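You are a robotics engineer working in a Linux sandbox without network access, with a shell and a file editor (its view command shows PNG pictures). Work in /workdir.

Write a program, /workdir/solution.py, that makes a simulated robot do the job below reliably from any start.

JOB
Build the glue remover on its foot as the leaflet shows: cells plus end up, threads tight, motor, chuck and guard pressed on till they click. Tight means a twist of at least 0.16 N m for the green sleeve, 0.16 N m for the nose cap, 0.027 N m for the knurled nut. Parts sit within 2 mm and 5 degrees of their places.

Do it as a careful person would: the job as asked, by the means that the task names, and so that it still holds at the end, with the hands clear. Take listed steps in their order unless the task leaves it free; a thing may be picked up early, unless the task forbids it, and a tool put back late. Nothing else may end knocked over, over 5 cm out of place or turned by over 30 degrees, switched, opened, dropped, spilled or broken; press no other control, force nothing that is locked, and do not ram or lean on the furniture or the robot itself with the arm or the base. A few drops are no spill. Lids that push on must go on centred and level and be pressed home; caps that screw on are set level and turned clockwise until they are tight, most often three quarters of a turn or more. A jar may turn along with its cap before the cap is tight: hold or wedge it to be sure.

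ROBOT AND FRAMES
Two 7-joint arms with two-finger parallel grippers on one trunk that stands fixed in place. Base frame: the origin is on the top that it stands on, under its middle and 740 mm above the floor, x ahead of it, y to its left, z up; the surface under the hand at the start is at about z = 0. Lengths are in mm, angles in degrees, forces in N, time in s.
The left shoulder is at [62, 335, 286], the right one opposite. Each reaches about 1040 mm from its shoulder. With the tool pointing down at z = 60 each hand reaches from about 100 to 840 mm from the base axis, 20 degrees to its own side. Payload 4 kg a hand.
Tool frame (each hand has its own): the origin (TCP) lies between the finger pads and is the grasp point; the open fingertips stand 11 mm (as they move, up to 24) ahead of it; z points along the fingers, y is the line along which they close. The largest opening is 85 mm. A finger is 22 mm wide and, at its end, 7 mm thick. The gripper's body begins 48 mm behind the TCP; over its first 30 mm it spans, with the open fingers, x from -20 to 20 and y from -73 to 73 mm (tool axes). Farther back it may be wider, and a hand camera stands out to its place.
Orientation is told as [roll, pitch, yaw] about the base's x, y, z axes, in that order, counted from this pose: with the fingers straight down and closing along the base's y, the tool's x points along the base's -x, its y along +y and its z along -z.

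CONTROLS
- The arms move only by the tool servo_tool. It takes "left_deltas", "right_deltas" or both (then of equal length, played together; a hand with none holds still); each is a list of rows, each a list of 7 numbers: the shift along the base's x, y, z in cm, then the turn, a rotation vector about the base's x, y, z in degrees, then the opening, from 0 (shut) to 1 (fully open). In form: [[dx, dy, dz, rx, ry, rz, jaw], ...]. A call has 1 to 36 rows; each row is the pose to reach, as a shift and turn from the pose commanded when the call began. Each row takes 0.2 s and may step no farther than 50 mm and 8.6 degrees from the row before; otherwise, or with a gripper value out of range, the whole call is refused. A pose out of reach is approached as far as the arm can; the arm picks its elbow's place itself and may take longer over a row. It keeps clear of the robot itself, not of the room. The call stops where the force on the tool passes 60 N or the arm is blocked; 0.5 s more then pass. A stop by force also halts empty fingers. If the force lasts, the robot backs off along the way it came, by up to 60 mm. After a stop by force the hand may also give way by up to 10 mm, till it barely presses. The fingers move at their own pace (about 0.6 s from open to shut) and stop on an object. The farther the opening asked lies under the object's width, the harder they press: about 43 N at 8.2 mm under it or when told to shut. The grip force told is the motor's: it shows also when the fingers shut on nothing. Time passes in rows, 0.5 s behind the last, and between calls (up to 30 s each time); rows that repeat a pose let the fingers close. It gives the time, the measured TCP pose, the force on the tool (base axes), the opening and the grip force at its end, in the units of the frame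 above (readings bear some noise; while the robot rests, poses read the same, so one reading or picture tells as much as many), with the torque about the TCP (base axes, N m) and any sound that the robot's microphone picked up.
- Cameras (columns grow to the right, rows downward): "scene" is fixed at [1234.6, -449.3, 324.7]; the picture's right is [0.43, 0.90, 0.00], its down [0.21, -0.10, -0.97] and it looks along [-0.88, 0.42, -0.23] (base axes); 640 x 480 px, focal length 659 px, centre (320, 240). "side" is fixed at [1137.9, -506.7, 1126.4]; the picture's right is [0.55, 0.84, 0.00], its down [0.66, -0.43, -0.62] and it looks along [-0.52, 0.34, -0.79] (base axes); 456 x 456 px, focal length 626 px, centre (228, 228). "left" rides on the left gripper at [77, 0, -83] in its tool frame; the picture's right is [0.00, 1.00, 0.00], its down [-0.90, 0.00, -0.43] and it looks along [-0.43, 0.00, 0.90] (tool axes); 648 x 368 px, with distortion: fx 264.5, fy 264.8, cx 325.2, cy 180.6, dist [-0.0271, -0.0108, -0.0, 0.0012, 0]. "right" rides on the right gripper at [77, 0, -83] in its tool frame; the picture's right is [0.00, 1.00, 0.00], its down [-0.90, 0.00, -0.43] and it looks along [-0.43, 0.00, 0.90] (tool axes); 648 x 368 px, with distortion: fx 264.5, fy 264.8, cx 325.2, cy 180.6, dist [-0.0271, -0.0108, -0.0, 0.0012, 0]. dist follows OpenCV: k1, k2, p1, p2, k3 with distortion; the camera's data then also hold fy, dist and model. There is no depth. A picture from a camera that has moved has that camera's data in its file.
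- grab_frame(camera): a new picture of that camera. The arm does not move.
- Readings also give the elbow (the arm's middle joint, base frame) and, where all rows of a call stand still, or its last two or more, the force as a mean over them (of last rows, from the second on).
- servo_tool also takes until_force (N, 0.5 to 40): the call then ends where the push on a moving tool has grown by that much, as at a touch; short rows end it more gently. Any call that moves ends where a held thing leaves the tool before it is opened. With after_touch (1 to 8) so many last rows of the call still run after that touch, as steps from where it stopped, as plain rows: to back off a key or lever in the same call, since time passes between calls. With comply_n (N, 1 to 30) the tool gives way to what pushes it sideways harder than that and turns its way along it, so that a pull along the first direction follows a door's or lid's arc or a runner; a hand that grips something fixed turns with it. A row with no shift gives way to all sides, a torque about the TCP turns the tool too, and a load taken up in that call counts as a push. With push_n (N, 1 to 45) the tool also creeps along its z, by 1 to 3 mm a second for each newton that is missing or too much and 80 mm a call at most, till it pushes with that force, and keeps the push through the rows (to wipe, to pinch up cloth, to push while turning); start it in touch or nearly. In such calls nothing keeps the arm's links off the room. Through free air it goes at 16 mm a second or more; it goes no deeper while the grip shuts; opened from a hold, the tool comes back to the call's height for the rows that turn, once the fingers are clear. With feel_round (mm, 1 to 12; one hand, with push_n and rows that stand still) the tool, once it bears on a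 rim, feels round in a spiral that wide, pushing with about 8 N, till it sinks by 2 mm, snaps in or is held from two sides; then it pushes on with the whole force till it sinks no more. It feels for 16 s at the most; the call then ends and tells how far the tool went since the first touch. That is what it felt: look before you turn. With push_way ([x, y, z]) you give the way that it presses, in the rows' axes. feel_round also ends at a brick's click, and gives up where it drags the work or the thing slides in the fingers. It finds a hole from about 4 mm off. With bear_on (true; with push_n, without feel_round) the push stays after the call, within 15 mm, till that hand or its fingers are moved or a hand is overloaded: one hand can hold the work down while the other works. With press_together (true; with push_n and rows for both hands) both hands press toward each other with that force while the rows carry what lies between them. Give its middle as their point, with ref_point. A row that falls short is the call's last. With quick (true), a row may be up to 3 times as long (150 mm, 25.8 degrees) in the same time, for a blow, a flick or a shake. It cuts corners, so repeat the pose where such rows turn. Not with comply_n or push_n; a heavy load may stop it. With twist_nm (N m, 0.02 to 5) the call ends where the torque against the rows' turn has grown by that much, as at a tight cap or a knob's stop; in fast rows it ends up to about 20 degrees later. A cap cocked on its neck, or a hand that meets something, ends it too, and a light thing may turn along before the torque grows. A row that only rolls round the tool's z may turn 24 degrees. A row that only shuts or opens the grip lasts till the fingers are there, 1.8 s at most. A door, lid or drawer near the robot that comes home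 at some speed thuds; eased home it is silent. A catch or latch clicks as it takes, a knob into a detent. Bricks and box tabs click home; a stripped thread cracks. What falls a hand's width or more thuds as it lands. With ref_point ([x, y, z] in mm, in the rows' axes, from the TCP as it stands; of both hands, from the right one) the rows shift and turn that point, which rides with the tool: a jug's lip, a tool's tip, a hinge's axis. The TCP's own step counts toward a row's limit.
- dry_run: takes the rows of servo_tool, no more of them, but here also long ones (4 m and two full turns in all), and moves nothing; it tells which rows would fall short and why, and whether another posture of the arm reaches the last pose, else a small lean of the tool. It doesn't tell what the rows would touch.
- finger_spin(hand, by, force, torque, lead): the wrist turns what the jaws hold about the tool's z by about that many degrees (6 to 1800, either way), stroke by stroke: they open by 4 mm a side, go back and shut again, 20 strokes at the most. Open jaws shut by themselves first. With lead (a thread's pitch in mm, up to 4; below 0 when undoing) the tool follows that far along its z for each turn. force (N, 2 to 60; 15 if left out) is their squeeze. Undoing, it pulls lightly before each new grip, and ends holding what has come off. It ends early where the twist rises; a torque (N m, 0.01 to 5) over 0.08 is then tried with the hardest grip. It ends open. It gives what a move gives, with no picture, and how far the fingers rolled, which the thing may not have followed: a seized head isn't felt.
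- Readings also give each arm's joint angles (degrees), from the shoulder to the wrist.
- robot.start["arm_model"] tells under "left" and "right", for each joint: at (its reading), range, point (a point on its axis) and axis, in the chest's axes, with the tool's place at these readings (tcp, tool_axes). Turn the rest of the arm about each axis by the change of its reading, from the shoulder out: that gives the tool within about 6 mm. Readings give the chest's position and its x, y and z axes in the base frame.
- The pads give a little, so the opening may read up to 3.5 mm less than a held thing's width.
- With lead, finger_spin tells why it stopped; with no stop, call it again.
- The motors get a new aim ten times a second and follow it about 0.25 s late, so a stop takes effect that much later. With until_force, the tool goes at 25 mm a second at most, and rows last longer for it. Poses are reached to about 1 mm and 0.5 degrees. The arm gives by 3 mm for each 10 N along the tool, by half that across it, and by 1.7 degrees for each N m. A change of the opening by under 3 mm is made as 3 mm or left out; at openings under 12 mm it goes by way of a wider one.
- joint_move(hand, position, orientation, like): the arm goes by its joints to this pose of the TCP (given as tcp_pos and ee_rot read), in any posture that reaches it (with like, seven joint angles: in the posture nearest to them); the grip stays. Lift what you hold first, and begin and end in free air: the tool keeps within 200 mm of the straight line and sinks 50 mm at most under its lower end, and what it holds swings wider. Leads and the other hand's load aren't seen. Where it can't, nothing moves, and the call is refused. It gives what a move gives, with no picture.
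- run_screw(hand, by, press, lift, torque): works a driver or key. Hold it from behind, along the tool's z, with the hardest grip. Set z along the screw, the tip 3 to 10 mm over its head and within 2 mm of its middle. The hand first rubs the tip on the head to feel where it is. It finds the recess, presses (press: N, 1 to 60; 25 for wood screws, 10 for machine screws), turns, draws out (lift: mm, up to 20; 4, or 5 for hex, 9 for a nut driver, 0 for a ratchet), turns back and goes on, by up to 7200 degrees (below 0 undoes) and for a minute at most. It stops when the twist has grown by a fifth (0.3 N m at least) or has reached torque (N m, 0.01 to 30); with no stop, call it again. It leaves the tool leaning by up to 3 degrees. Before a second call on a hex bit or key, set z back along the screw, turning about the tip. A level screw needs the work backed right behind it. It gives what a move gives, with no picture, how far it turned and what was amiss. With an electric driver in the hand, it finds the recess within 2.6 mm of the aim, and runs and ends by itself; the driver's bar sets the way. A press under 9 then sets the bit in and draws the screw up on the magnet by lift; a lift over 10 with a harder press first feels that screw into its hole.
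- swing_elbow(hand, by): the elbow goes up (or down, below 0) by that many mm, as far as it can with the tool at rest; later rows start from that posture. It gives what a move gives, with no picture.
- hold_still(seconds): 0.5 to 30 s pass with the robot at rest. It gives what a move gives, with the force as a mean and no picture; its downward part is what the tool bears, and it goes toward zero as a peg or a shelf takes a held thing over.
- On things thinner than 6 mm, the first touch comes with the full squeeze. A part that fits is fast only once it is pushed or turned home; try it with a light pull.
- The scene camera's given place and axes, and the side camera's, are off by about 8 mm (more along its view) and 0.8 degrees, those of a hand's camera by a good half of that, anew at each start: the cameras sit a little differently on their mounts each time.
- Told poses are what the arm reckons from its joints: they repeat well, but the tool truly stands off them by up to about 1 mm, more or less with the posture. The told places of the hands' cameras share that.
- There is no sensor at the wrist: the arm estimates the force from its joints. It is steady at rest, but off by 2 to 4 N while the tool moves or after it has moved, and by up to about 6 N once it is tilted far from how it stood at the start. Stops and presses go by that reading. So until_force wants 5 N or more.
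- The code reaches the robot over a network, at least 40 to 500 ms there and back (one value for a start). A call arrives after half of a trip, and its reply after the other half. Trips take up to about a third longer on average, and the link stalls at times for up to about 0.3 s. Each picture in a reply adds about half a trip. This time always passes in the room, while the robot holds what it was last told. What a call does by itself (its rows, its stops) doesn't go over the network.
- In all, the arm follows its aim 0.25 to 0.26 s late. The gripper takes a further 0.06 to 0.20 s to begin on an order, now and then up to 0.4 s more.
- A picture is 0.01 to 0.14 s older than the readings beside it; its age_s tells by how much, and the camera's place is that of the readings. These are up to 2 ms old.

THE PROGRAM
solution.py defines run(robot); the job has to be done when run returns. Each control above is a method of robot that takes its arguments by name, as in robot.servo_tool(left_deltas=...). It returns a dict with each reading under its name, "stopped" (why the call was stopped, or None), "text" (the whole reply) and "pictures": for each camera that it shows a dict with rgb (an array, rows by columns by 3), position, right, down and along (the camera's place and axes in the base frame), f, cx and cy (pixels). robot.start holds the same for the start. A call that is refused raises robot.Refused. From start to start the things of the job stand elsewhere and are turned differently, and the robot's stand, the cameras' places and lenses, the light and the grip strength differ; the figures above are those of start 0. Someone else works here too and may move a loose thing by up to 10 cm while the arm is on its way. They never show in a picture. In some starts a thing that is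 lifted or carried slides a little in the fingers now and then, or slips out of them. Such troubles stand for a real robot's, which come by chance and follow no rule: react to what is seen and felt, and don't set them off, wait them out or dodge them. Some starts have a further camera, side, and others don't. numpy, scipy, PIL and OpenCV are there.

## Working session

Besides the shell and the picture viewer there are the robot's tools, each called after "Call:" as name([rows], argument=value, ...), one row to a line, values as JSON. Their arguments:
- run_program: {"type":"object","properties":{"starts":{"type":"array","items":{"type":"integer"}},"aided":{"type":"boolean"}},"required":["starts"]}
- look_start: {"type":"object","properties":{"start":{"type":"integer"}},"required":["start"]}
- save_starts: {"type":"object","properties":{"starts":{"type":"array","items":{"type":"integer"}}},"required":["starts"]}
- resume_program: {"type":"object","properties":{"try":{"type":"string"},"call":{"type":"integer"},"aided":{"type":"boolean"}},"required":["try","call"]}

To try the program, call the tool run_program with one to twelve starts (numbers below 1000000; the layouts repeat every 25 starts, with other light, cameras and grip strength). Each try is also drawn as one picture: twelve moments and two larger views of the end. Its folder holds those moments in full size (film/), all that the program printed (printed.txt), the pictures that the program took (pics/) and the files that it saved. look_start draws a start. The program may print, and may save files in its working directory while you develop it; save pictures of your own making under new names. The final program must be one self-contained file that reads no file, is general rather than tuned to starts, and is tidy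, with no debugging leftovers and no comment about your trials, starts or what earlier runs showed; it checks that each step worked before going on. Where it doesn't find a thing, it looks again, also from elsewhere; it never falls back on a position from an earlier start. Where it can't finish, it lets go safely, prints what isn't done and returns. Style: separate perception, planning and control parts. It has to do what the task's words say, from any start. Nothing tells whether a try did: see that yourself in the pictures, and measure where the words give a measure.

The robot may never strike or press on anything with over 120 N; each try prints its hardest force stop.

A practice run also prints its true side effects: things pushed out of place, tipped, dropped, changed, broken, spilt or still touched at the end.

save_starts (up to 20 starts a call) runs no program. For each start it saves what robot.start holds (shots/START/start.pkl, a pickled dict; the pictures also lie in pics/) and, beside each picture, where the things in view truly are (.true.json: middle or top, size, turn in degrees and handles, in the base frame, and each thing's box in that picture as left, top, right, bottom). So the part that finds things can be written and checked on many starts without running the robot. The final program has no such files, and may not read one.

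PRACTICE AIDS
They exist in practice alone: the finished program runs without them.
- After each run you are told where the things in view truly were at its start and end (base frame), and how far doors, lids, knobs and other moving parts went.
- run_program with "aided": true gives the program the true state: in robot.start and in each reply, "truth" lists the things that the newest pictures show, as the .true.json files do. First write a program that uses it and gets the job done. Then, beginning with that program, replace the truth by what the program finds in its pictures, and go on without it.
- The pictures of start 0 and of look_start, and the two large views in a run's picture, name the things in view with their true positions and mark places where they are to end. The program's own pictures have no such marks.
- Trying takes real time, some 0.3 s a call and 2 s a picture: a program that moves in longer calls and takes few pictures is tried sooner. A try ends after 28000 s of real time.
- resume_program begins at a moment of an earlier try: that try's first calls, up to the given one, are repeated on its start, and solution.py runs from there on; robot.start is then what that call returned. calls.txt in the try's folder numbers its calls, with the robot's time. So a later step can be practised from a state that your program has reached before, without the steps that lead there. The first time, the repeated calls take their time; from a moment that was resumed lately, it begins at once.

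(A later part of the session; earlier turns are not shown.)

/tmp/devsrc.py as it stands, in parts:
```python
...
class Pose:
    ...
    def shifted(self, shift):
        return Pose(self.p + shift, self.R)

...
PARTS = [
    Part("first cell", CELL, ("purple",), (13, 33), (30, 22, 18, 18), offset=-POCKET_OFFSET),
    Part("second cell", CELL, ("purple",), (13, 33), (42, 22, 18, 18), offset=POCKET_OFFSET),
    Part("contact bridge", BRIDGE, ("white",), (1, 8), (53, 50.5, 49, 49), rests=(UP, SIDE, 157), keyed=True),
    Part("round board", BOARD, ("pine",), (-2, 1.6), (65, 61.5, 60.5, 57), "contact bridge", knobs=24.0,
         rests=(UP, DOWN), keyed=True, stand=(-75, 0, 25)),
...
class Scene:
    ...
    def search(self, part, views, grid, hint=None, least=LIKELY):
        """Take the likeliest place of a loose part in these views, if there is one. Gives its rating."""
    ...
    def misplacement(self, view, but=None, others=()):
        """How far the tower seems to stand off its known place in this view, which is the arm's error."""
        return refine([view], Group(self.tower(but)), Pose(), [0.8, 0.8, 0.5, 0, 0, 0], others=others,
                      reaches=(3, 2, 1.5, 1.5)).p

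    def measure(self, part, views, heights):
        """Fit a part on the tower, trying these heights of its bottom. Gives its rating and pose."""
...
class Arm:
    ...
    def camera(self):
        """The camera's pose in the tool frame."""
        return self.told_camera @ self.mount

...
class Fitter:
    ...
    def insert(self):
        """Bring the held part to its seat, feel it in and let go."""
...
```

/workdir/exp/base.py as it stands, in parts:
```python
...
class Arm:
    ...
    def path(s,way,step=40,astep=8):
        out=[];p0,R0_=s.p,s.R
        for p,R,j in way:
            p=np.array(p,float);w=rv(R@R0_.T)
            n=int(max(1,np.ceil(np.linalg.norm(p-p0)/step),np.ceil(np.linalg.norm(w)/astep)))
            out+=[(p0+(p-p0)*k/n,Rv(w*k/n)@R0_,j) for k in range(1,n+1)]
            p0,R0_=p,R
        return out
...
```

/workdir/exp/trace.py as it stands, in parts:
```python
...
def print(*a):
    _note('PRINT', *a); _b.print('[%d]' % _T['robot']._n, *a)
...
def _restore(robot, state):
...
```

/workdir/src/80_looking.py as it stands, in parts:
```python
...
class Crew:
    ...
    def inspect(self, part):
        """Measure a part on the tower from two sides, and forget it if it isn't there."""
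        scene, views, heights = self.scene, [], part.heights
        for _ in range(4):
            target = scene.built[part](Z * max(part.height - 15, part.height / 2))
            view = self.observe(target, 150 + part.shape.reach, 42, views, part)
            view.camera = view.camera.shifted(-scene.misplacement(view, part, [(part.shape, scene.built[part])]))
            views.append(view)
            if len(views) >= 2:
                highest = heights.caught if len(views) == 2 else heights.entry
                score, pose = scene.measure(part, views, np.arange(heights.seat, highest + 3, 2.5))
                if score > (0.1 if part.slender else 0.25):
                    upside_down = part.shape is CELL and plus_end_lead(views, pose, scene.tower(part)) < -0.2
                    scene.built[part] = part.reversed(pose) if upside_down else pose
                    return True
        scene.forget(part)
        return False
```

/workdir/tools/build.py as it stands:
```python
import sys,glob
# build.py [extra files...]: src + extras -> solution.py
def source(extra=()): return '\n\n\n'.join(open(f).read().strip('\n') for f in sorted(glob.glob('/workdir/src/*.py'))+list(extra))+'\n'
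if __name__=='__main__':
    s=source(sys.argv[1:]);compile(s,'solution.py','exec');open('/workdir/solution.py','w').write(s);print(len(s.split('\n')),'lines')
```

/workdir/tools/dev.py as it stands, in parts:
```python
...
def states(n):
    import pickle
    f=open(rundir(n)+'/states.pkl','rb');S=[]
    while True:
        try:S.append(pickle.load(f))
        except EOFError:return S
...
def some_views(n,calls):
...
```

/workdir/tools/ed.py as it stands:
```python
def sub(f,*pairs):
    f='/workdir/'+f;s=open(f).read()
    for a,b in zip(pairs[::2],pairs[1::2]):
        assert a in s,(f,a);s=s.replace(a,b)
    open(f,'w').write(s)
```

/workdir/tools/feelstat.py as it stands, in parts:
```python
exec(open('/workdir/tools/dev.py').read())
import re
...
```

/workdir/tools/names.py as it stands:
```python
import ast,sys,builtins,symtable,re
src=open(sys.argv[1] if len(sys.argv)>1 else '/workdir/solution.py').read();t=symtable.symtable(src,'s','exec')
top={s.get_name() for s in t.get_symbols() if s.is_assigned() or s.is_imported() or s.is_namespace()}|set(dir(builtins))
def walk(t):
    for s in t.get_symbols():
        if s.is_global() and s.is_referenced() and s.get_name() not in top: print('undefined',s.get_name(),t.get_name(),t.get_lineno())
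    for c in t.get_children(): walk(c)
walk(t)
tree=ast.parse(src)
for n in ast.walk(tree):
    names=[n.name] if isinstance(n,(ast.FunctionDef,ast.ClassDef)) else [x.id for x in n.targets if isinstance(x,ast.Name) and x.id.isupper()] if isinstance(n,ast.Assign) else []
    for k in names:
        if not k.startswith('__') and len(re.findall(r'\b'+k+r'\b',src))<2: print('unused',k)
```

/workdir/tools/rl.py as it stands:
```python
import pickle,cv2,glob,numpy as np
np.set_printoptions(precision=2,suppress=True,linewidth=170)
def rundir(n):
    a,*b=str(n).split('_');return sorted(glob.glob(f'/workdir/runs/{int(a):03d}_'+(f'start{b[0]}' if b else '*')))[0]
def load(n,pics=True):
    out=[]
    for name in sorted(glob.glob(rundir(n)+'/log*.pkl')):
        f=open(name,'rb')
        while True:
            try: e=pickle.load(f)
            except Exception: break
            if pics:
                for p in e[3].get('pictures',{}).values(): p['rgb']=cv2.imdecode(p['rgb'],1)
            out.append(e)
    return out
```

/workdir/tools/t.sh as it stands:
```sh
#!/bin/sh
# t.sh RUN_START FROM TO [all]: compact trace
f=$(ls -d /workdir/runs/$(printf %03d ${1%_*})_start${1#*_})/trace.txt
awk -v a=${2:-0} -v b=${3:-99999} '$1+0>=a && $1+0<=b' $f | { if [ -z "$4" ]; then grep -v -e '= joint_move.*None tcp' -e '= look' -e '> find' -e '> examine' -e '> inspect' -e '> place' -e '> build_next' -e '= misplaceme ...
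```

```bash
cd /workdir && cat > tools/absent.py <<'EOF'
# absent.py RUN...: rating of each part on the tower in the views taken before it was there
exec(open('tools/dev.py').read())
import re
for run in sys.argv[1:]:
    L=open(rundir(run)+'/trace.txt').read().split('\n');ins={};cur=None
    for l in L:
        m=re.search(r'> inspect\(([a-z ]+)\)',l)
        if m: cur=(m.group(1),[])
        elif cur and '= look' in l: cur[1].append(int(l.split()[0]))
        elif cur and '< inspect' in l:
            if 'True' in l and not (cur[0]=='motor' and 'green sleeve' in ins): ins[cur[0]]=cur[1][-2:]
            cur=None
    V=some_views(run,{c for v in ins.values() for c in v});ST=states(run);out=run
    for k,p in enumerate(PARTS[1:],1):
        calls=ins.get(PARTS[k-1].name);st=[s for s in ST if s[1]==k]
        if not calls or not st: continue
        S=_restore(None,st[0][2]).scene;views=[V[c] for c in calls]
        for v in views: v.camera=v.camera.shifted(-S.misplacement(v))
        h=p.heights;out+=' %s %.2f'%(p.name.split()[-1][:3],S.measure(p,views,np.arange(h.seat,h.entry+3,2.5))[0])
    print(out,flush=True)
EOF
(OMP_NUM_THREADS=1 timeout 560 python3 tools/absent.py 61_148 61_149 61_150 61_151 61_152 61_153 > /tmp/pa.txt 2>&1 &); OMP_NUM_THREADS=1 timeout 560 python3 tools/absent.py 61_154 61_155 61_156 61_157 61_158 61_159 > /tmp/pb.txt 2>&1; sleep 5; cat /tmp/pa.txt /tmp/pb.txt
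```

```text
61_148 cel 0.05 bri 0.05 boa 0.30 cup 0.07 mot 0.03 sle 0.00 cap 0.08 chu 0.00 rod 0.01 nut 0.05 gua 0.02
61_149 cel 0.07 bri 0.06 boa 0.29 cup 0.00 mot 0.03 sle 0.00 cap 0.08 chu 0.01 rod 0.01 nut 0.07 gua 0.03
61_150 cel 0.07 bri 0.03 boa 0.27 cup 0.00 mot 0.04 sle 0.01 cap 0.08 chu 0.01 rod 0.00 nut 0.05 gua 0.03
61_151 cel 0.14 bri 0.03 boa 0.29 cup 0.00 mot 0.03 sle 0.00 cap 0.09 chu 0.00 rod 0.00 nut 0.07 gua 0.02
61_152 cel 0.06 bri 0.04 boa 0.29 cup 0.00 mot 0.03 sle 0.03 cap 0.09 chu 0.00 rod 0.00 nut 0.05 gua 0.03
61_153 cel 0.06 bri 0.04 boa 0.25 cup 0.00 mot 0.02 sle 0.00 cap 0.09 chu 0.00 rod 0.00 nut 0.13 gua 0.04
61_154 cel 0.11 bri 0.04 boa 0.28 cup 0.00 mot 0.01 sle 0.00 cap 0.08 chu 0.00 rod 0.00 nut 0.05 gua 0.04
61_155 cel 0.04 bri 0.04 boa 0.27 cup 0.00 mot 0.02 sle 0.00 cap 0.08 chu 0.00 rod 0.00 nut 0.06 gua 0.07
61_156 cel 0.07 bri 0.02 boa 0.30 cup 0.00 mot 0.03 sle 0.00 cap 0.09 chu 0.00 rod 0.00 nut 0.07 gua 0.08
61_157 cel 0.09 bri 0.06 boa 0.28 cup 0.00 mot 0.03 sle 0.00 cap 0.09 chu 0.01 rod 0.00 nut 0.03 gua 0.05
61_158 cel 0.13 bri 0.03 boa 0.30 cup 0.00 mot 0.03 sle 0.00 cap 0.10 chu 0.00 rod 0.00 nut 0.06 gua 0.04
61_159 cel 0.13 bri 0.04 boa 0.26 cup 0.00 mot 0.02 sle 0.04 cap 0.08 chu 0.00 rod 0.00 nut 0.13 gua 0.03
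```

```bash
cd /workdir && python3 - <<'EOF'
import sys;sys.path.insert(0,'/workdir/tools')
from ed import sub
sub('src/80_looking.py','''        """Measure a part on the tower from two sides, and forget it if it isn't there."""
        scene, views, heights = self.scene, [], part.heights
''','''        """Measure a part on the tower from two sides, and forget it if it isn't there. The keyed discs
        have to rate higher than other parts, as their outlines are alike."""
        scene, views, heights = self.scene, [], part.heights
''','''if score > (0.1 if part.slender else 0.25):''','''if score > (0.43 if part.keyed else 0.15 if part.slender else 0.25):''')
EOF
W=200 tools/t.sh 62_51 512 580 | grep -v -e '= play' -e '= spin' | head -30; echo; W=170 tools/t.sh 62_42 408 436 all | grep -v -e '= search' -e '= look' | head -50;  W=170 tools/t.sh 62_42 690 700 all | tail -8
```

```text
 512 1267 < take held (-40.3,0.3,13.5)/ax[1.0,-0.002,-0.005]/y-20.3 planned (-40.0,0.0,13.4)/ax[1.0,0.0,-0.0]/y-90.0 
 514 1275 CHAOS green sleeve over (0.9,-1.0,147.0)/ax[0.001,-0.006,1.0]/y120.1
 516 1278 PRINT Setback: the green sleeve slipped out of the fingers
 516 1278 > recover()
 516 1278 ===== green sleeve
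 516 1278 > review()
 516 1278 > verify(green sleeve)
 516 1278 > sits(green sleeve,27,3.70)
 523 1296 = measure(green sleeve,[2],[22.0,24.5,27.0,29.5,32.0]) -> (0.31,(500.9,-35.7,28.9)/ax[-0.003,-0.008,1.0]/y-0.0) 
 523 1296 < inspect -> True (0.3,-0.3,28.6)/ax[-0.003,-0.008,1.0]/y-0.0 [2.6s]
 523 1296 < sits -> True [2.6s]
 523 1296 > stack_stands()
 528 1306 = measure(motor,[2],[66.0,68.5,71.0]) -> (0.15,(501.7,-38.2,73.3)/ax[-0.005,0.072,0.997]/y0.0) 
 531 1317 = measure(motor,[3],[66.0,68.5,71.0,73.5,76.0]) -> (0.14,(500.8,-37.8,73.8)/ax[0.007,0.06,0.998]/y-0.0) 
 534 1325 = measure(motor,[4],[66.0,68.5,71.0,73.5,76.0]) -> (0.14,(500.8,-38.4,73.6)/ax[0.01,0.075,0.997]/y-0.0) 
 534 1325 < inspect -> False [3.3s]
 534 1325 < stack_stands -> False [3.3s]
 534 1325 > take_off(green sleeve)
 538 1336 = identify(green sleeve,[2],(500.9,-35.7,27.3)/ax[-0.003,-0.008,1.0]/y-0.0) -> (0.32,(501.0,-35.0,26.9)/ax[-0.006,-0.095,0.995]/y-0.0,0.04) [4.0s]
 541 1347 = identify(green sleeve,[3],(501.0,-35.0,26.9)/ax[-0.006,-0.095,0.995]/y-0.0) -> (0.35,(500.8,-34.9,27.5)/ax[0.001,-0.095,0.995]/y-0.0,0.08) [6.2s]
 541 1347 = search(motor,[3]) -> 0.15 None [1.6s]
 541 1347 < examine -> True (500.8,-34.9,27.5)/ax[0.001,-0.095,0.995]/y-0.0 [13.4s]
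 541 1347 > move_aside(green sleeve)
 541 1347 > take(green sleeve,Carry(1.58 right w46.1 open[60.1,60.1] grasp(0.0,0.0,85.0)/ax[0.0,0.0,-1.0]/y120.0 goal(330.6,54.7,0.3)/up/y30.0 above[30,31,1,80,-6,66,92] over[55,31,0,96,0,53,95]))
 548 1374 = fit_gripped(green sleeve,(500.4,-34.5,27.4)/ax[0.001,-0.095,0.995]/y-0.0,[6]) -> (-0.4,0.5,85.1)/ax[0.003,-0.005,-1.0]/y119.8 
 550 1379 < take held (-0.4,0.5,85.1)/ax[0.003,-0.005,-1.0]/y119.8 planned (0.0,0.0,85.0)/ax[0.0,0.0,-1.0]/y120.0 
 550 1379 > set_down((330.6,54.7,0.3)/up/y30.0,[54.68,31.46,-0.03,95.69,0.01,52.84,95.27],60.10)
 552 1382 = fit_held(green sleeve,(-0.4,0.5,85.1)/ax[0.003,-0.005,-1.0]/y119.8) -> (-0.4,0.5,85.1)/ax[0.003,-0.005,-1.0]/y119.8 
 556 1392 < move_aside -> True [6.2s]
 556 1392 < verify -> False [25.6s]

 408 1018 = joint_move([7.75,38.25,9.45,87.63,6.12,75.61,16.34]) tcp(465.2,-371.5,151.0) F[-0.1,1.5,-0.2] w84.8 
 409 1020 = joint_move([32.12,29.45,0.82,82.61,1.11,60.61,19.63]) tcp(521.2,-53.8,226.7) F[-1.2,0.8,0.1] w84.8 
 410 1022 = joint_move([37.1,29.94,-1.8,73.5,-5.27,40.85,-7.31]) tcp(591.9,119.7,326.9) F[-0.2,-0.2,-0.9] w84.8 
 411 1025 = joint_move([75.3,68.77,-0.03,28.32,-7.71,57.98,17.33]) tcp(236.2,486.4,120.7) F[-0.6,-0.5,0.2] w84.8 
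 413 1033 = joint_move([64.77,-3.49,-17.42,103.17,19.77,35.84,47.39]) tcp(183.8,158.1,441.9) F[0.0,0.0,-0.7] w84.8 
 414 1036 = joint_move([43.24,-30.76,6.21,114.32,-13.77,88.03,32.98]) tcp(129.8,-186.5,389.2) F[0.3,0.1,-1.1] w84.8 
 415 1039 = joint_move([66.44,13.23,-28.43,85.09,12.48,87.4,48.4]) tcp(104.4,45.4,352.9) F[-0.4,0.3,0.1] w84.8 
 416 1042 = joint_move([89.79,57.26,-63.07,55.77,38.86,86.91,63.9]) tcp(-209.7,202.3,214.5) F[1.5,0.5,-0.8] w84.8 
 417 1044 = joint_move([87.76,60.4,-46.79,61.79,57.72,76.65,75.72]) tcp(-41.2,303.6,112.2) F[-1.7,0.2,-0.2] w84.8 
 418 1044 PRINT No picture of one place: the right arm finds no way there
 419 1060 = joint_move([87.37,52.77,-47.64,74.21,17.63,60.21,49.59]) tcp(-244.0,168.3,148.9) F[0.2,0.8,-0.6] w84.8 
 420 1064 = joint_move([73.75,20.12,-24.32,106.45,67.1,88.48,35.75]) tcp(316.4,27.3,362.0) F[-1.5,0.2,-2.0] w84.8 
 421 1066 = joint_move([91.41,-8.7,16.23,111.43,80.1,82.59,41.44]) tcp(432.2,-142.9,558.1) F[-1.6,1.1,-0.1] w84.8 
 422 1069 = joint_move([108.92,-37.61,56.56,116.66,93.21,76.58,46.97]) tcp(563.1,-364.1,464.7) F[-0.9,0.0,-0.5] w84.8 
 423 1072 = joint_move([108.05,-41.7,4.46,109.92,74.42,58.38,45.38]) tcp(276.2,-75.3,697.6) F[-0.7,-1.0,-1.6] w84.8 
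 424 1076 = joint_move([110.51,-48.8,-48.48,103.13,57.23,44.96,43.96]) tcp(-224.3,-264.2,749.2) F[2.4,-1.4,0.8] w84.8 
 425 1078 = joint_move([122.36,-4.21,-44.34,117.6,40.61,52.63,5.18]) tcp(-243.7,-99.8,334.0) F[-1.0,-1.6,2.0] w84.8 
 426 1081 = joint_move([128.02,34.77,-36.28,132.2,15.01,51.86,-27.63]) tcp(-69.4,-285.9,92.9) F[-1.4,0.2,1.3] w84.8 
 428 1088 = joint_move([137.58,0.15,-27.95,133.2,18.22,10.36,9.78]) tcp(-333.1,-212.7,242.9) F[1.9,0.5,-1.1] w84.8 
 429 1090 = joint_move([152.08,-13.44,-46.43,113.32,23.73,-26.26,-0.4]) tcp(-404.8,-609.1,662.9) F[1.2,2.6,-0.7] w84.8 
 430 1094 = joint_move([125.25,-4.55,-26.78,71.73,-19.22,-39.02,9.65]) tcp(-284.5,-108.7,1087.9) F[2.3,-1.5,-1.1] w84.8 
 431 1097 = joint_move([99.7,4.7,-6.26,30.15,-62.44,-51.63,20.5]) tcp(210.1,-47.4,1183.8) F[-0.1,-0.9,-1.0] w84.8 
 432 1101 = joint_move([93.0,23.33,-22.72,48.2,-37.23,2.61,53.75]) tcp(-168.2,379.7,877.8) F[1.1,-2.1,0.5] w84.8 
 433 1105 = joint_move([86.8,41.86,-38.55,66.39,-12.26,56.82,87.1]) tcp(-290.1,232.2,314.5) F[-0.8,1.2,0.9] w84.8 
 434 1110 = joint_move([91.21,68.8,-43.46,50.2,74.86,62.69,102.53]) tcp(-34.3,448.5,92.7) F[-1.1,-1.0,-0.6] w84.8 
 435 1110 PRINT No picture of one place: the right arm finds no way there
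 435 1110 PRINT Setback: the motor cup is nowhere to be seen
 435 1110 > recover()
 435 1110 ===== motor cup
 435 1110 > build_next()
 435 1110 > review()
 435 1110 > verify(round board)
 435 1110 > sits(round board,57,1.60)
 435 1110 > inspect(round board)
 436 1124 = joint_move([80.8,45.88,-47.47,79.02,30.58,42.1,44.53]) tcp(-189.4,283.9,203.6) F[-0.4,1.1,1.8] w84.8 
 693 1854 PRINT Setback: the motor cup is nowhere to be seen
 693 1854 > recover()
 693 1854 PRINT Giving up: too many setbacks
 693 1854 > stand_clear()
 693 1854 > recover()
 694 1863 = play([3],85.00) tcp(-34.4,448.5,93.1) F[-1.4,-1.3,-0.5] w84.8 
 694 1863 PRINT The arm could not be parked: the right arm finds no way there
 694 1863 PRINT Not built: motor cup,motor,green sleeve,nose cap,brass chuck,steel rod,knurled nut,rod guard
```

```bash
cd /workdir && W=190 tools/t.sh 62_44 183 376 | grep -v -e '= play' -e '= spin' -e '= search' -e 'fit_held' -e '_draw_out' | head -90
```

```text
 183 471 PRINT Setback: the second cell slipped out of the fingers
 183 471 > recover()
 183 471 ===== second cell
 183 471 > review()
 183 471 > verify(second cell)
 183 471 > sits(second cell,18,3.00)
 189 481 = measure(second cell,[2],[18.0,20.5,23.0]) -> (0.04,(510.5,-33.7,15.8)/ax[-0.006,-0.01,1.0]/y0.2) 
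 192 487 = measure(second cell,[3]) -> (0.07,(510.3,-34.1,29.3)/ax[0.005,-0.032,0.999]/y0.2) 
 195 494 = measure(second cell,[4]) -> (0.07,(510.3,-34.1,29.3)/ax[0.006,-0.029,1.0]/y0.2) [1.6s]
 195 494 < inspect -> False [5.4s]
 195 494 < sits -> False [5.4s]
 195 494 > take_off(second cell)
 195 494 < examine -> False None 
 203 516 = identify(second cell,[2],(510.7,-181.4,9.1)/ax[0.849,0.528,-0.0]/y-144.3) -> (0.52,(510.7,-181.4,9.1)/ax[0.849,0.529,-0.0]/y-148.2,0.14) [4.0s]
 203 516 < examine -> True (510.7,-181.4,9.1)/ax[0.849,0.529,-0.0]/y-148.2 [8.9s]
 203 516 < verify -> False [16.5s]
 203 516 > verify(first cell)
 203 516 > sits(first cell,18,3.00)
 209 533 = measure(first cell,[2],[18.0,20.5,23.0]) -> (0.63,(490.3,-34.2,17.9)/ax[0.01,-0.006,1.0]/y0.2) 
 209 533 < inspect -> True (-10.1,0.2,17.6)/ax[0.01,-0.006,1.0]/y0.0 [1.8s]
 209 533 < sits -> True [1.8s]
 209 533 < verify -> True [1.8s]
 215 545 = identify(second cell,[2],(510.8,-181.2,9.1)/ax[0.847,0.532,-0.0]/y-147.7) -> (0.50,(510.8,-181.2,9.1)/ax[0.847,0.532,-0.0]/y-147.8,0.14) [3.6s]
 215 545 < examine -> True (510.8,-181.2,9.1)/ax[0.847,0.532,-0.0]/y-147.8 [8.6s]
 215 545 = plan_toward_seat(second cell,[2],0.60,True) False [8.1s]
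 215 545 > take(second cell,Carry(2.44 right w35.0 open[49.0,49.0] grasp(-15.1,-0.0,17.5)/ax[1.0,0.0,0.0]/y90.0 goal(281.6,-20.4,9.2)/ax[0.5,0.866,0.0]/y-30.0 above[19,39,0,95,0,46,104] over
 223 574 = fit_gripped(second cell,(510.6,-181.7,9.2)/ax[0.853,0.521,0.0]/y24.5,[4]) -> (0.2,-18.0,15.0)/ax[-0.002,1.0,-0.001]/y110.7 
 225 577 < take held (0.2,-18.0,15.0)/ax[-0.002,1.0,-0.001]/y110.7 planned (0.0,-17.5,15.1)/ax[0.0,1.0,0.0]/y180.0 
 225 577 > set_down((281.6,-20.4,9.2)/ax[0.5,0.866,0.0]/y-30.0,[54.43,30.5,-0.06,113.54,0.05,35.95,95.46],49.00)
 239 600 = identify(second cell,[2],(281.1,-19.0,9.1)/ax[0.501,0.865,0.0]/y59.9) -> (0.61,(281.1,-19.0,9.1)/ax[0.501,0.865,0.0]/y59.9,0.11) 
 239 600 < examine -> True (281.1,-19.0,9.1)/ax[0.501,0.865,0.0]/y59.9 [2.6s]
 239 600 = plan_toward_seat(second cell,[2],0.60,False) True [2.6s]
 239 600 > take(second cell,Carry(5.00 right w17.7 open[31.7,31.7] grasp(-19.7,-0.0,39.5)/ax[0.707,0.0,-0.707]/y0.0 goal(510.1,-34.3,18.3)/up/y150.2 above[57,63,0,60,2,102,3] over[15,67,0,44
 247 617 = fit_gripped(second cell,(281.5,-18.8,9.2)/ax[0.497,0.868,0.0]/y60.1,[0]) -> (-14.0,0.0,41.2)/ax[0.708,-0.001,-0.707]/y-0.3 
 249 620 < take held (-14.0,0.0,41.2)/ax[0.708,-0.001,-0.707]/y-0.3 planned (-14.0,0.0,41.9)/ax[0.707,0.0,-0.707]/y0.0 
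 249 620 > insert()
 254 632 > _feel_in((510.6,-34.9,17.9)/up/y150.2)
 271 674 < _feel_in -> False 
 274 678 > _feel_in((510.8,-35.0,17.9)/up/y150.2)
 292 722 < _feel_in -> False 
 295 726 > _feel_in((509.6,-34.6,17.8)/up/y150.2)
 308 748 < _feel_in -> False 
 311 751 > _feel_in((511.0,-36.5,17.8)/up/y150.2)
 322 771 < _feel_in -> False 
 325 774 > _feel_in((512.3,-34.3,17.9)/up/y150.2)
 340 813 < _feel_in -> False 
 340 813 PRINT Setback: the second cell doesn't go in
 340 813 > recover()
 340 813 > set_down((281.5,-18.8,9.2)/ax[0.497,0.868,0.0]/y60.1,[56.6,62.89,-0.04,59.77,2.4,102.29,2.82],31.70)
 345 826 PRINT While putting a part away: the hand was stopped on its way down: TOUCH11
 348 830 ===== second cell
 348 830 > review()
 348 830 > verify(first cell)
 348 830 > sits(first cell,18,3.00)
 354 841 = measure(first cell,[2],[18.0,20.5,23.0]) -> (0.62,(490.4,-34.8,17.8)/ax[0.005,0.005,1.0]/y0.2) 
 354 841 < inspect -> True (-10.1,-0.4,17.6)/ax[0.005,0.005,1.0]/y-0.0 
 354 841 < sits -> True 
 354 841 < verify -> True 
 354 841 < examine -> False None 
 361 857 = identify(second cell,[2],(281.2,-17.0,9.1)/ax[0.493,0.87,-0.0]/y-119.3) -> (0.66,(281.2,-17.0,9.1)/ax[0.493,0.87,-0.0]/y-119.5,0.14) 
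 361 857 < examine -> True (281.2,-17.0,9.1)/ax[0.493,0.87,-0.0]/y-119.5 [2.0s]
 361 857 = plan_toward_seat(second cell,[2],0.60,True) True [2.4s]
 361 857 > take(second cell,Carry(5.08 right w17.7 open[31.7,31.7] grasp(-19.7,-0.0,39.5)/ax[0.707,0.0,-0.707]/y0.0 goal(510.1,-34.3,18.3)/up/y150.2 above[57,63,0,59,3,103,3] over[15,67,0,44
 369 872 = fit_gripped(second cell,(281.1,-16.2,9.2)/ax[0.496,0.868,-0.0]/y-119.7,[0]) -> (-14.1,-0.0,41.7)/ax[0.71,-0.0,-0.705]/y-0.0 
 371 875 < take held (-14.1,-0.0,41.7)/ax[0.71,-0.0,-0.705]/y-0.0 planned (-14.0,0.0,41.9)/ax[0.707,0.0,-0.707]/y0.0 
 373 883 CHAOS second cell route (-45.5,11.6,109.7)/ax[0.104,0.353,0.93]/y145.8
 375 886 PRINT Setback: the second cell slipped out of the fingers
 375 886 > recover()
 375 886 ===== second cell
 375 886 > review()
 375 886 > verify(second cell)
 375 886 > sits(second cell,18,3.00)
```

```bash
cd /workdir && W=150 tools/t.sh 62_44 249 272 | head -32; W=150 tools/t.sh 62_44 341 348 | head; W=190 tools/t.sh 62_44 376 470 | grep -e 'take(' -e '_feel_in' -e PRINT -e 'sits ->' | head -20; cat tools/pics.py; python3 tools/pics.py 62_44 3 1 246 247 253
```

```text
 249 620 = play([5]) tcp(301.0,15.8,89.1) F[1.5,0.0,-1.9] w18.0 
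 249 620 < take held (-14.0,0.0,41.2)/ax[0.708,-0.001,-0.707]/y-0.3 planned (-14.0,0.0,41.9)/ax[0.707,0.0,-0.707]/y0.0 
 249 620 > insert()
 252 630 = play([2]) tcp(526.9,-44.0,114.6) F[0.6,-1.7,0.5] w18.0 
 253 630 = fit_held(second cell,(-14.0,0.0,41.2)/ax[0.708,-0.001,-0.707]/y-0.3) -> (-14.0,0.0,41.2)/ax[0.708,-0.001,-0.707]/y-0.3 
 254 632 = play([4],uf=9) tcp(527.2,-44.8,95.5) F[0.9,-1.9,1.1] w18.0 
 254 632 > _feel_in((510.6,-34.9,17.9)/up/y150.2)
 255 633 = play([2]) tcp(527.3,-44.8,96.0) F[0.9,-2.0,1.1] w18.0 
 256 634 = play([2]) tcp(527.5,-43.9,95.8) F[0.7,-1.0,0.3] w18.0 
 257 635 = play([2]) tcp(527.6,-43.9,95.9) F[0.7,-1.1,0.2] w18.0 
 258 636 = play([4],uf=6) -> TOUCH4 tcp(527.7,-44.3,90.7) F[1.0,-1.5,2.0] w18.0 
 259 637 = play([2]) tcp(526.7,-44.5,91.0) F[1.4,-1.6,2.1] w18.0 
 260 638 = play([2]) tcp(527.3,-44.4,90.8) F[1.3,-1.9,1.3] w18.0 
 261 640 = play([19],uf=6) -> TOUCH4 tcp(527.6,-44.1,90.7) F[0.7,-2.0,1.0] w18.0 
 262 642 = play([6],push_n=9.30) tcp(528.3,-44.3,90.6) F[1.5,-2.9,8.3] w18.0 
 263 647 = play([6],push_n=10.30,feel_round=2.50) -> stopped in row 6 (right hand): it sank and bears again,or is held from two sides; the commanded p
 264 649 = play([16],uf=6) -> TOUCH5 tcp(530.0,-45.3,70.1) F[-0.6,-1.9,0.7] w18.0 
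 265 651 = play([6],push_n=9.30) tcp(530.2,-45.2,70.1) F[-1.5,-3.7,9.2] w18.0 
 266 667 = play([6],push_n=10.30,feel_round=2.50) tcp(531.8,-49.5,65.9) F[-3.0,0.5,7.7] w18.0 
 266 667 > _draw_out(34.34)
 267 669 = play([5]) tcp(531.6,-50.0,68.9) F[0.8,0.9,-0.9] w18.0 
 268 670 = play([2]) tcp(531.6,-50.0,68.9) F[0.6,0.9,-0.9] w18.0 
 269 671 = play([2]) tcp(531.3,-50.0,69.1) F[1.1,0.0,0.2] w18.0 
 270 672 = play([2]) tcp(531.3,-50.0,69.2) F[1.4,-0.1,0.2] w18.0 
 271 674 = play([10]) tcp(530.3,-50.4,96.7) F[0.4,-1.0,-0.7] w18.0 
 271 674 < _feel_in -> False 
 272 676 = play([3]) tcp(528.1,-46.8,110.5) F[-0.2,-1.1,-0.8] w18.0 
 344 822 = fit_held(second cell,(-14.0,0.0,41.2)/ax[0.708,-0.001,-0.707]/y-0.3) -> (-9.5,-0.2,47.4)/ax[0.519,0.0,-0.855]/y-0.3 
 345 826 = play([12],uf=9) -> TOUCH11 tcp(304.2,19.8,44.3) F[1.0,0.2,0.1] w18.0 
 345 826 PRINT While putting a part away: the hand was stopped on its way down: TOUCH11
 346 827 = play([80],uf=6) -> TOUCH5 tcp(303.6,19.2,28.5) F[2.0,0.1,-0.3] w18.0 
 347 829 = play([3],31.70) tcp(303.7,19.4,28.8) F[2.1,-0.2,-0.2] w31.7 
 348 830 = play([5]) tcp(303.7,19.2,59.4) F[1.0,1.1,-1.3] w31.7 
 348 830 ===== second cell
 348 830 > review()
 348 830 > verify(first cell)
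 348 830 > sits(first cell,18,3.00)
 389 914 < sits -> False [4.7s]
 402 945 < sits -> True 
 408 956 > take(second cell,Carry(1.37 right w17.7 open[31.7,31.7] grasp(-22.2,0.0,15.0)/ax[1.0,-0.0,-0.0]/y-0.0 goal(281.6,10.0,9.2)/ax[0.5,-0.866,0.0]/y30.0 above[55,51,26,71,-22,63,-147] 
 432 1013 > take(second cell,Carry(5.64 right w17.7 open[31.7,31.7] grasp(-15.2,0.0,39.2)/ax[0.574,-0.0,-0.819]/y180.0 goal(510.1,-34.3,18.3)/up/y-179.8 above[-17,59,-45,119,-30,31,133] over
 449 1050 > _feel_in((510.4,-34.5,17.8)/up/y-179.8)
 454 1059 < _feel_in -> True 
 464 1075 < sits -> True 
# pics.py RUN cols scale calls...: montage of the pictures of these calls (nearest later picture)
import sys;sys.path.insert(0,'/workdir/tools')
from rl import *
L=[e for e in load(sys.argv[1]) if e[3]['pictures'] and e[0]];cols=int(sys.argv[2]);s=float(sys.argv[3]);ims=[]
for c in sys.argv[4:]:
    e=next(e for e in L if e[0]>=int(c));im=cv2.resize(next(iter(e[3]['pictures'].values()))['rgb'][...,::-1],(int(648*s),int(368*s)),interpolation=cv2.INTER_CUBIC)
    im=(255*(im/255)**.8).astype(np.uint8);cv2.putText(im,str(e[0]),(3,16),0,.55,(0,0,255),2);ims.append(im)
while len(ims)%cols: ims.append(ims[0]*0)
cv2.imwrite('/workdir/v/a.png',np.vstack([np.hstack(ims[i:i+cols]) for i in range(0,len(ims),cols)]))
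```

```bash
cd /workdir && tools/b.sh && python3 tools/names.py; wc -l src/*.py solution.py; cat tools/build.py tools/b.sh
```

```text
3012 lines
undefined RESUMES run 2997
undefined experiment lambda 3007
    11 src/00_head.py
   106 src/10_geometry.py
   189 src/20_shapes.py
   156 src/25_parts.py
   347 src/30_vision.py
   267 src/35_search.py
   269 src/40_scene.py
   207 src/50_kinematics.py
    39 src/60_planning.py
   297 src/62_grasps.py
   143 src/70_control.py
   279 src/80_looking.py
   323 src/85_handling.py
   228 src/90_job.py
  3011 solution.py
  5872 total
import sys,glob
# build.py [extra files...]: src + extras -> solution.py
def source(extra=()): return '\n\n\n'.join(open(f).read().strip('\n') for f in sorted(glob.glob('/workdir/src/*.py'))+list(extra))+'\n'
if __name__=='__main__':
    s=source(sys.argv[1:]);compile(s,'solution.py','exec');open('/workdir/solution.py','w').write(s);print(len(s.split('\n')),'lines')
#!/bin/sh
# dev build; with args RUN PARTINDEX [UNTIL] [NTH]: embeds the state saved there and prints the call to resume from
cd /workdir
if [ -n "$1" ]; then python3 - "$@" <<'PY'
import sys,pickle;sys.path.insert(0,'tools')
from rl import rundir
d=rundir(sys.argv[1]);f=open(d+'/states.pkl','rb');S=[]
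while True:
    try:S.append(pickle.load(f))
    except EOFError:break
n,k,s=[e for e in S if e[1]==int(sys.argv[2])][int(sys.argv[4]) if len(sys.argv)>4 else 0]
open('/tmp/resume.py','w').write('RESUME=%r\n'%((n,s,int(sys.argv[3]) if len(sys.argv)>3 else 12),));print(d,'call',n)
PY
python3 tools/build.py /tmp/resume.py exp/log.py exp/trace.py $EXP
else python3 tools/build.py exp/log.py exp/trace.py $EXP; fi
```

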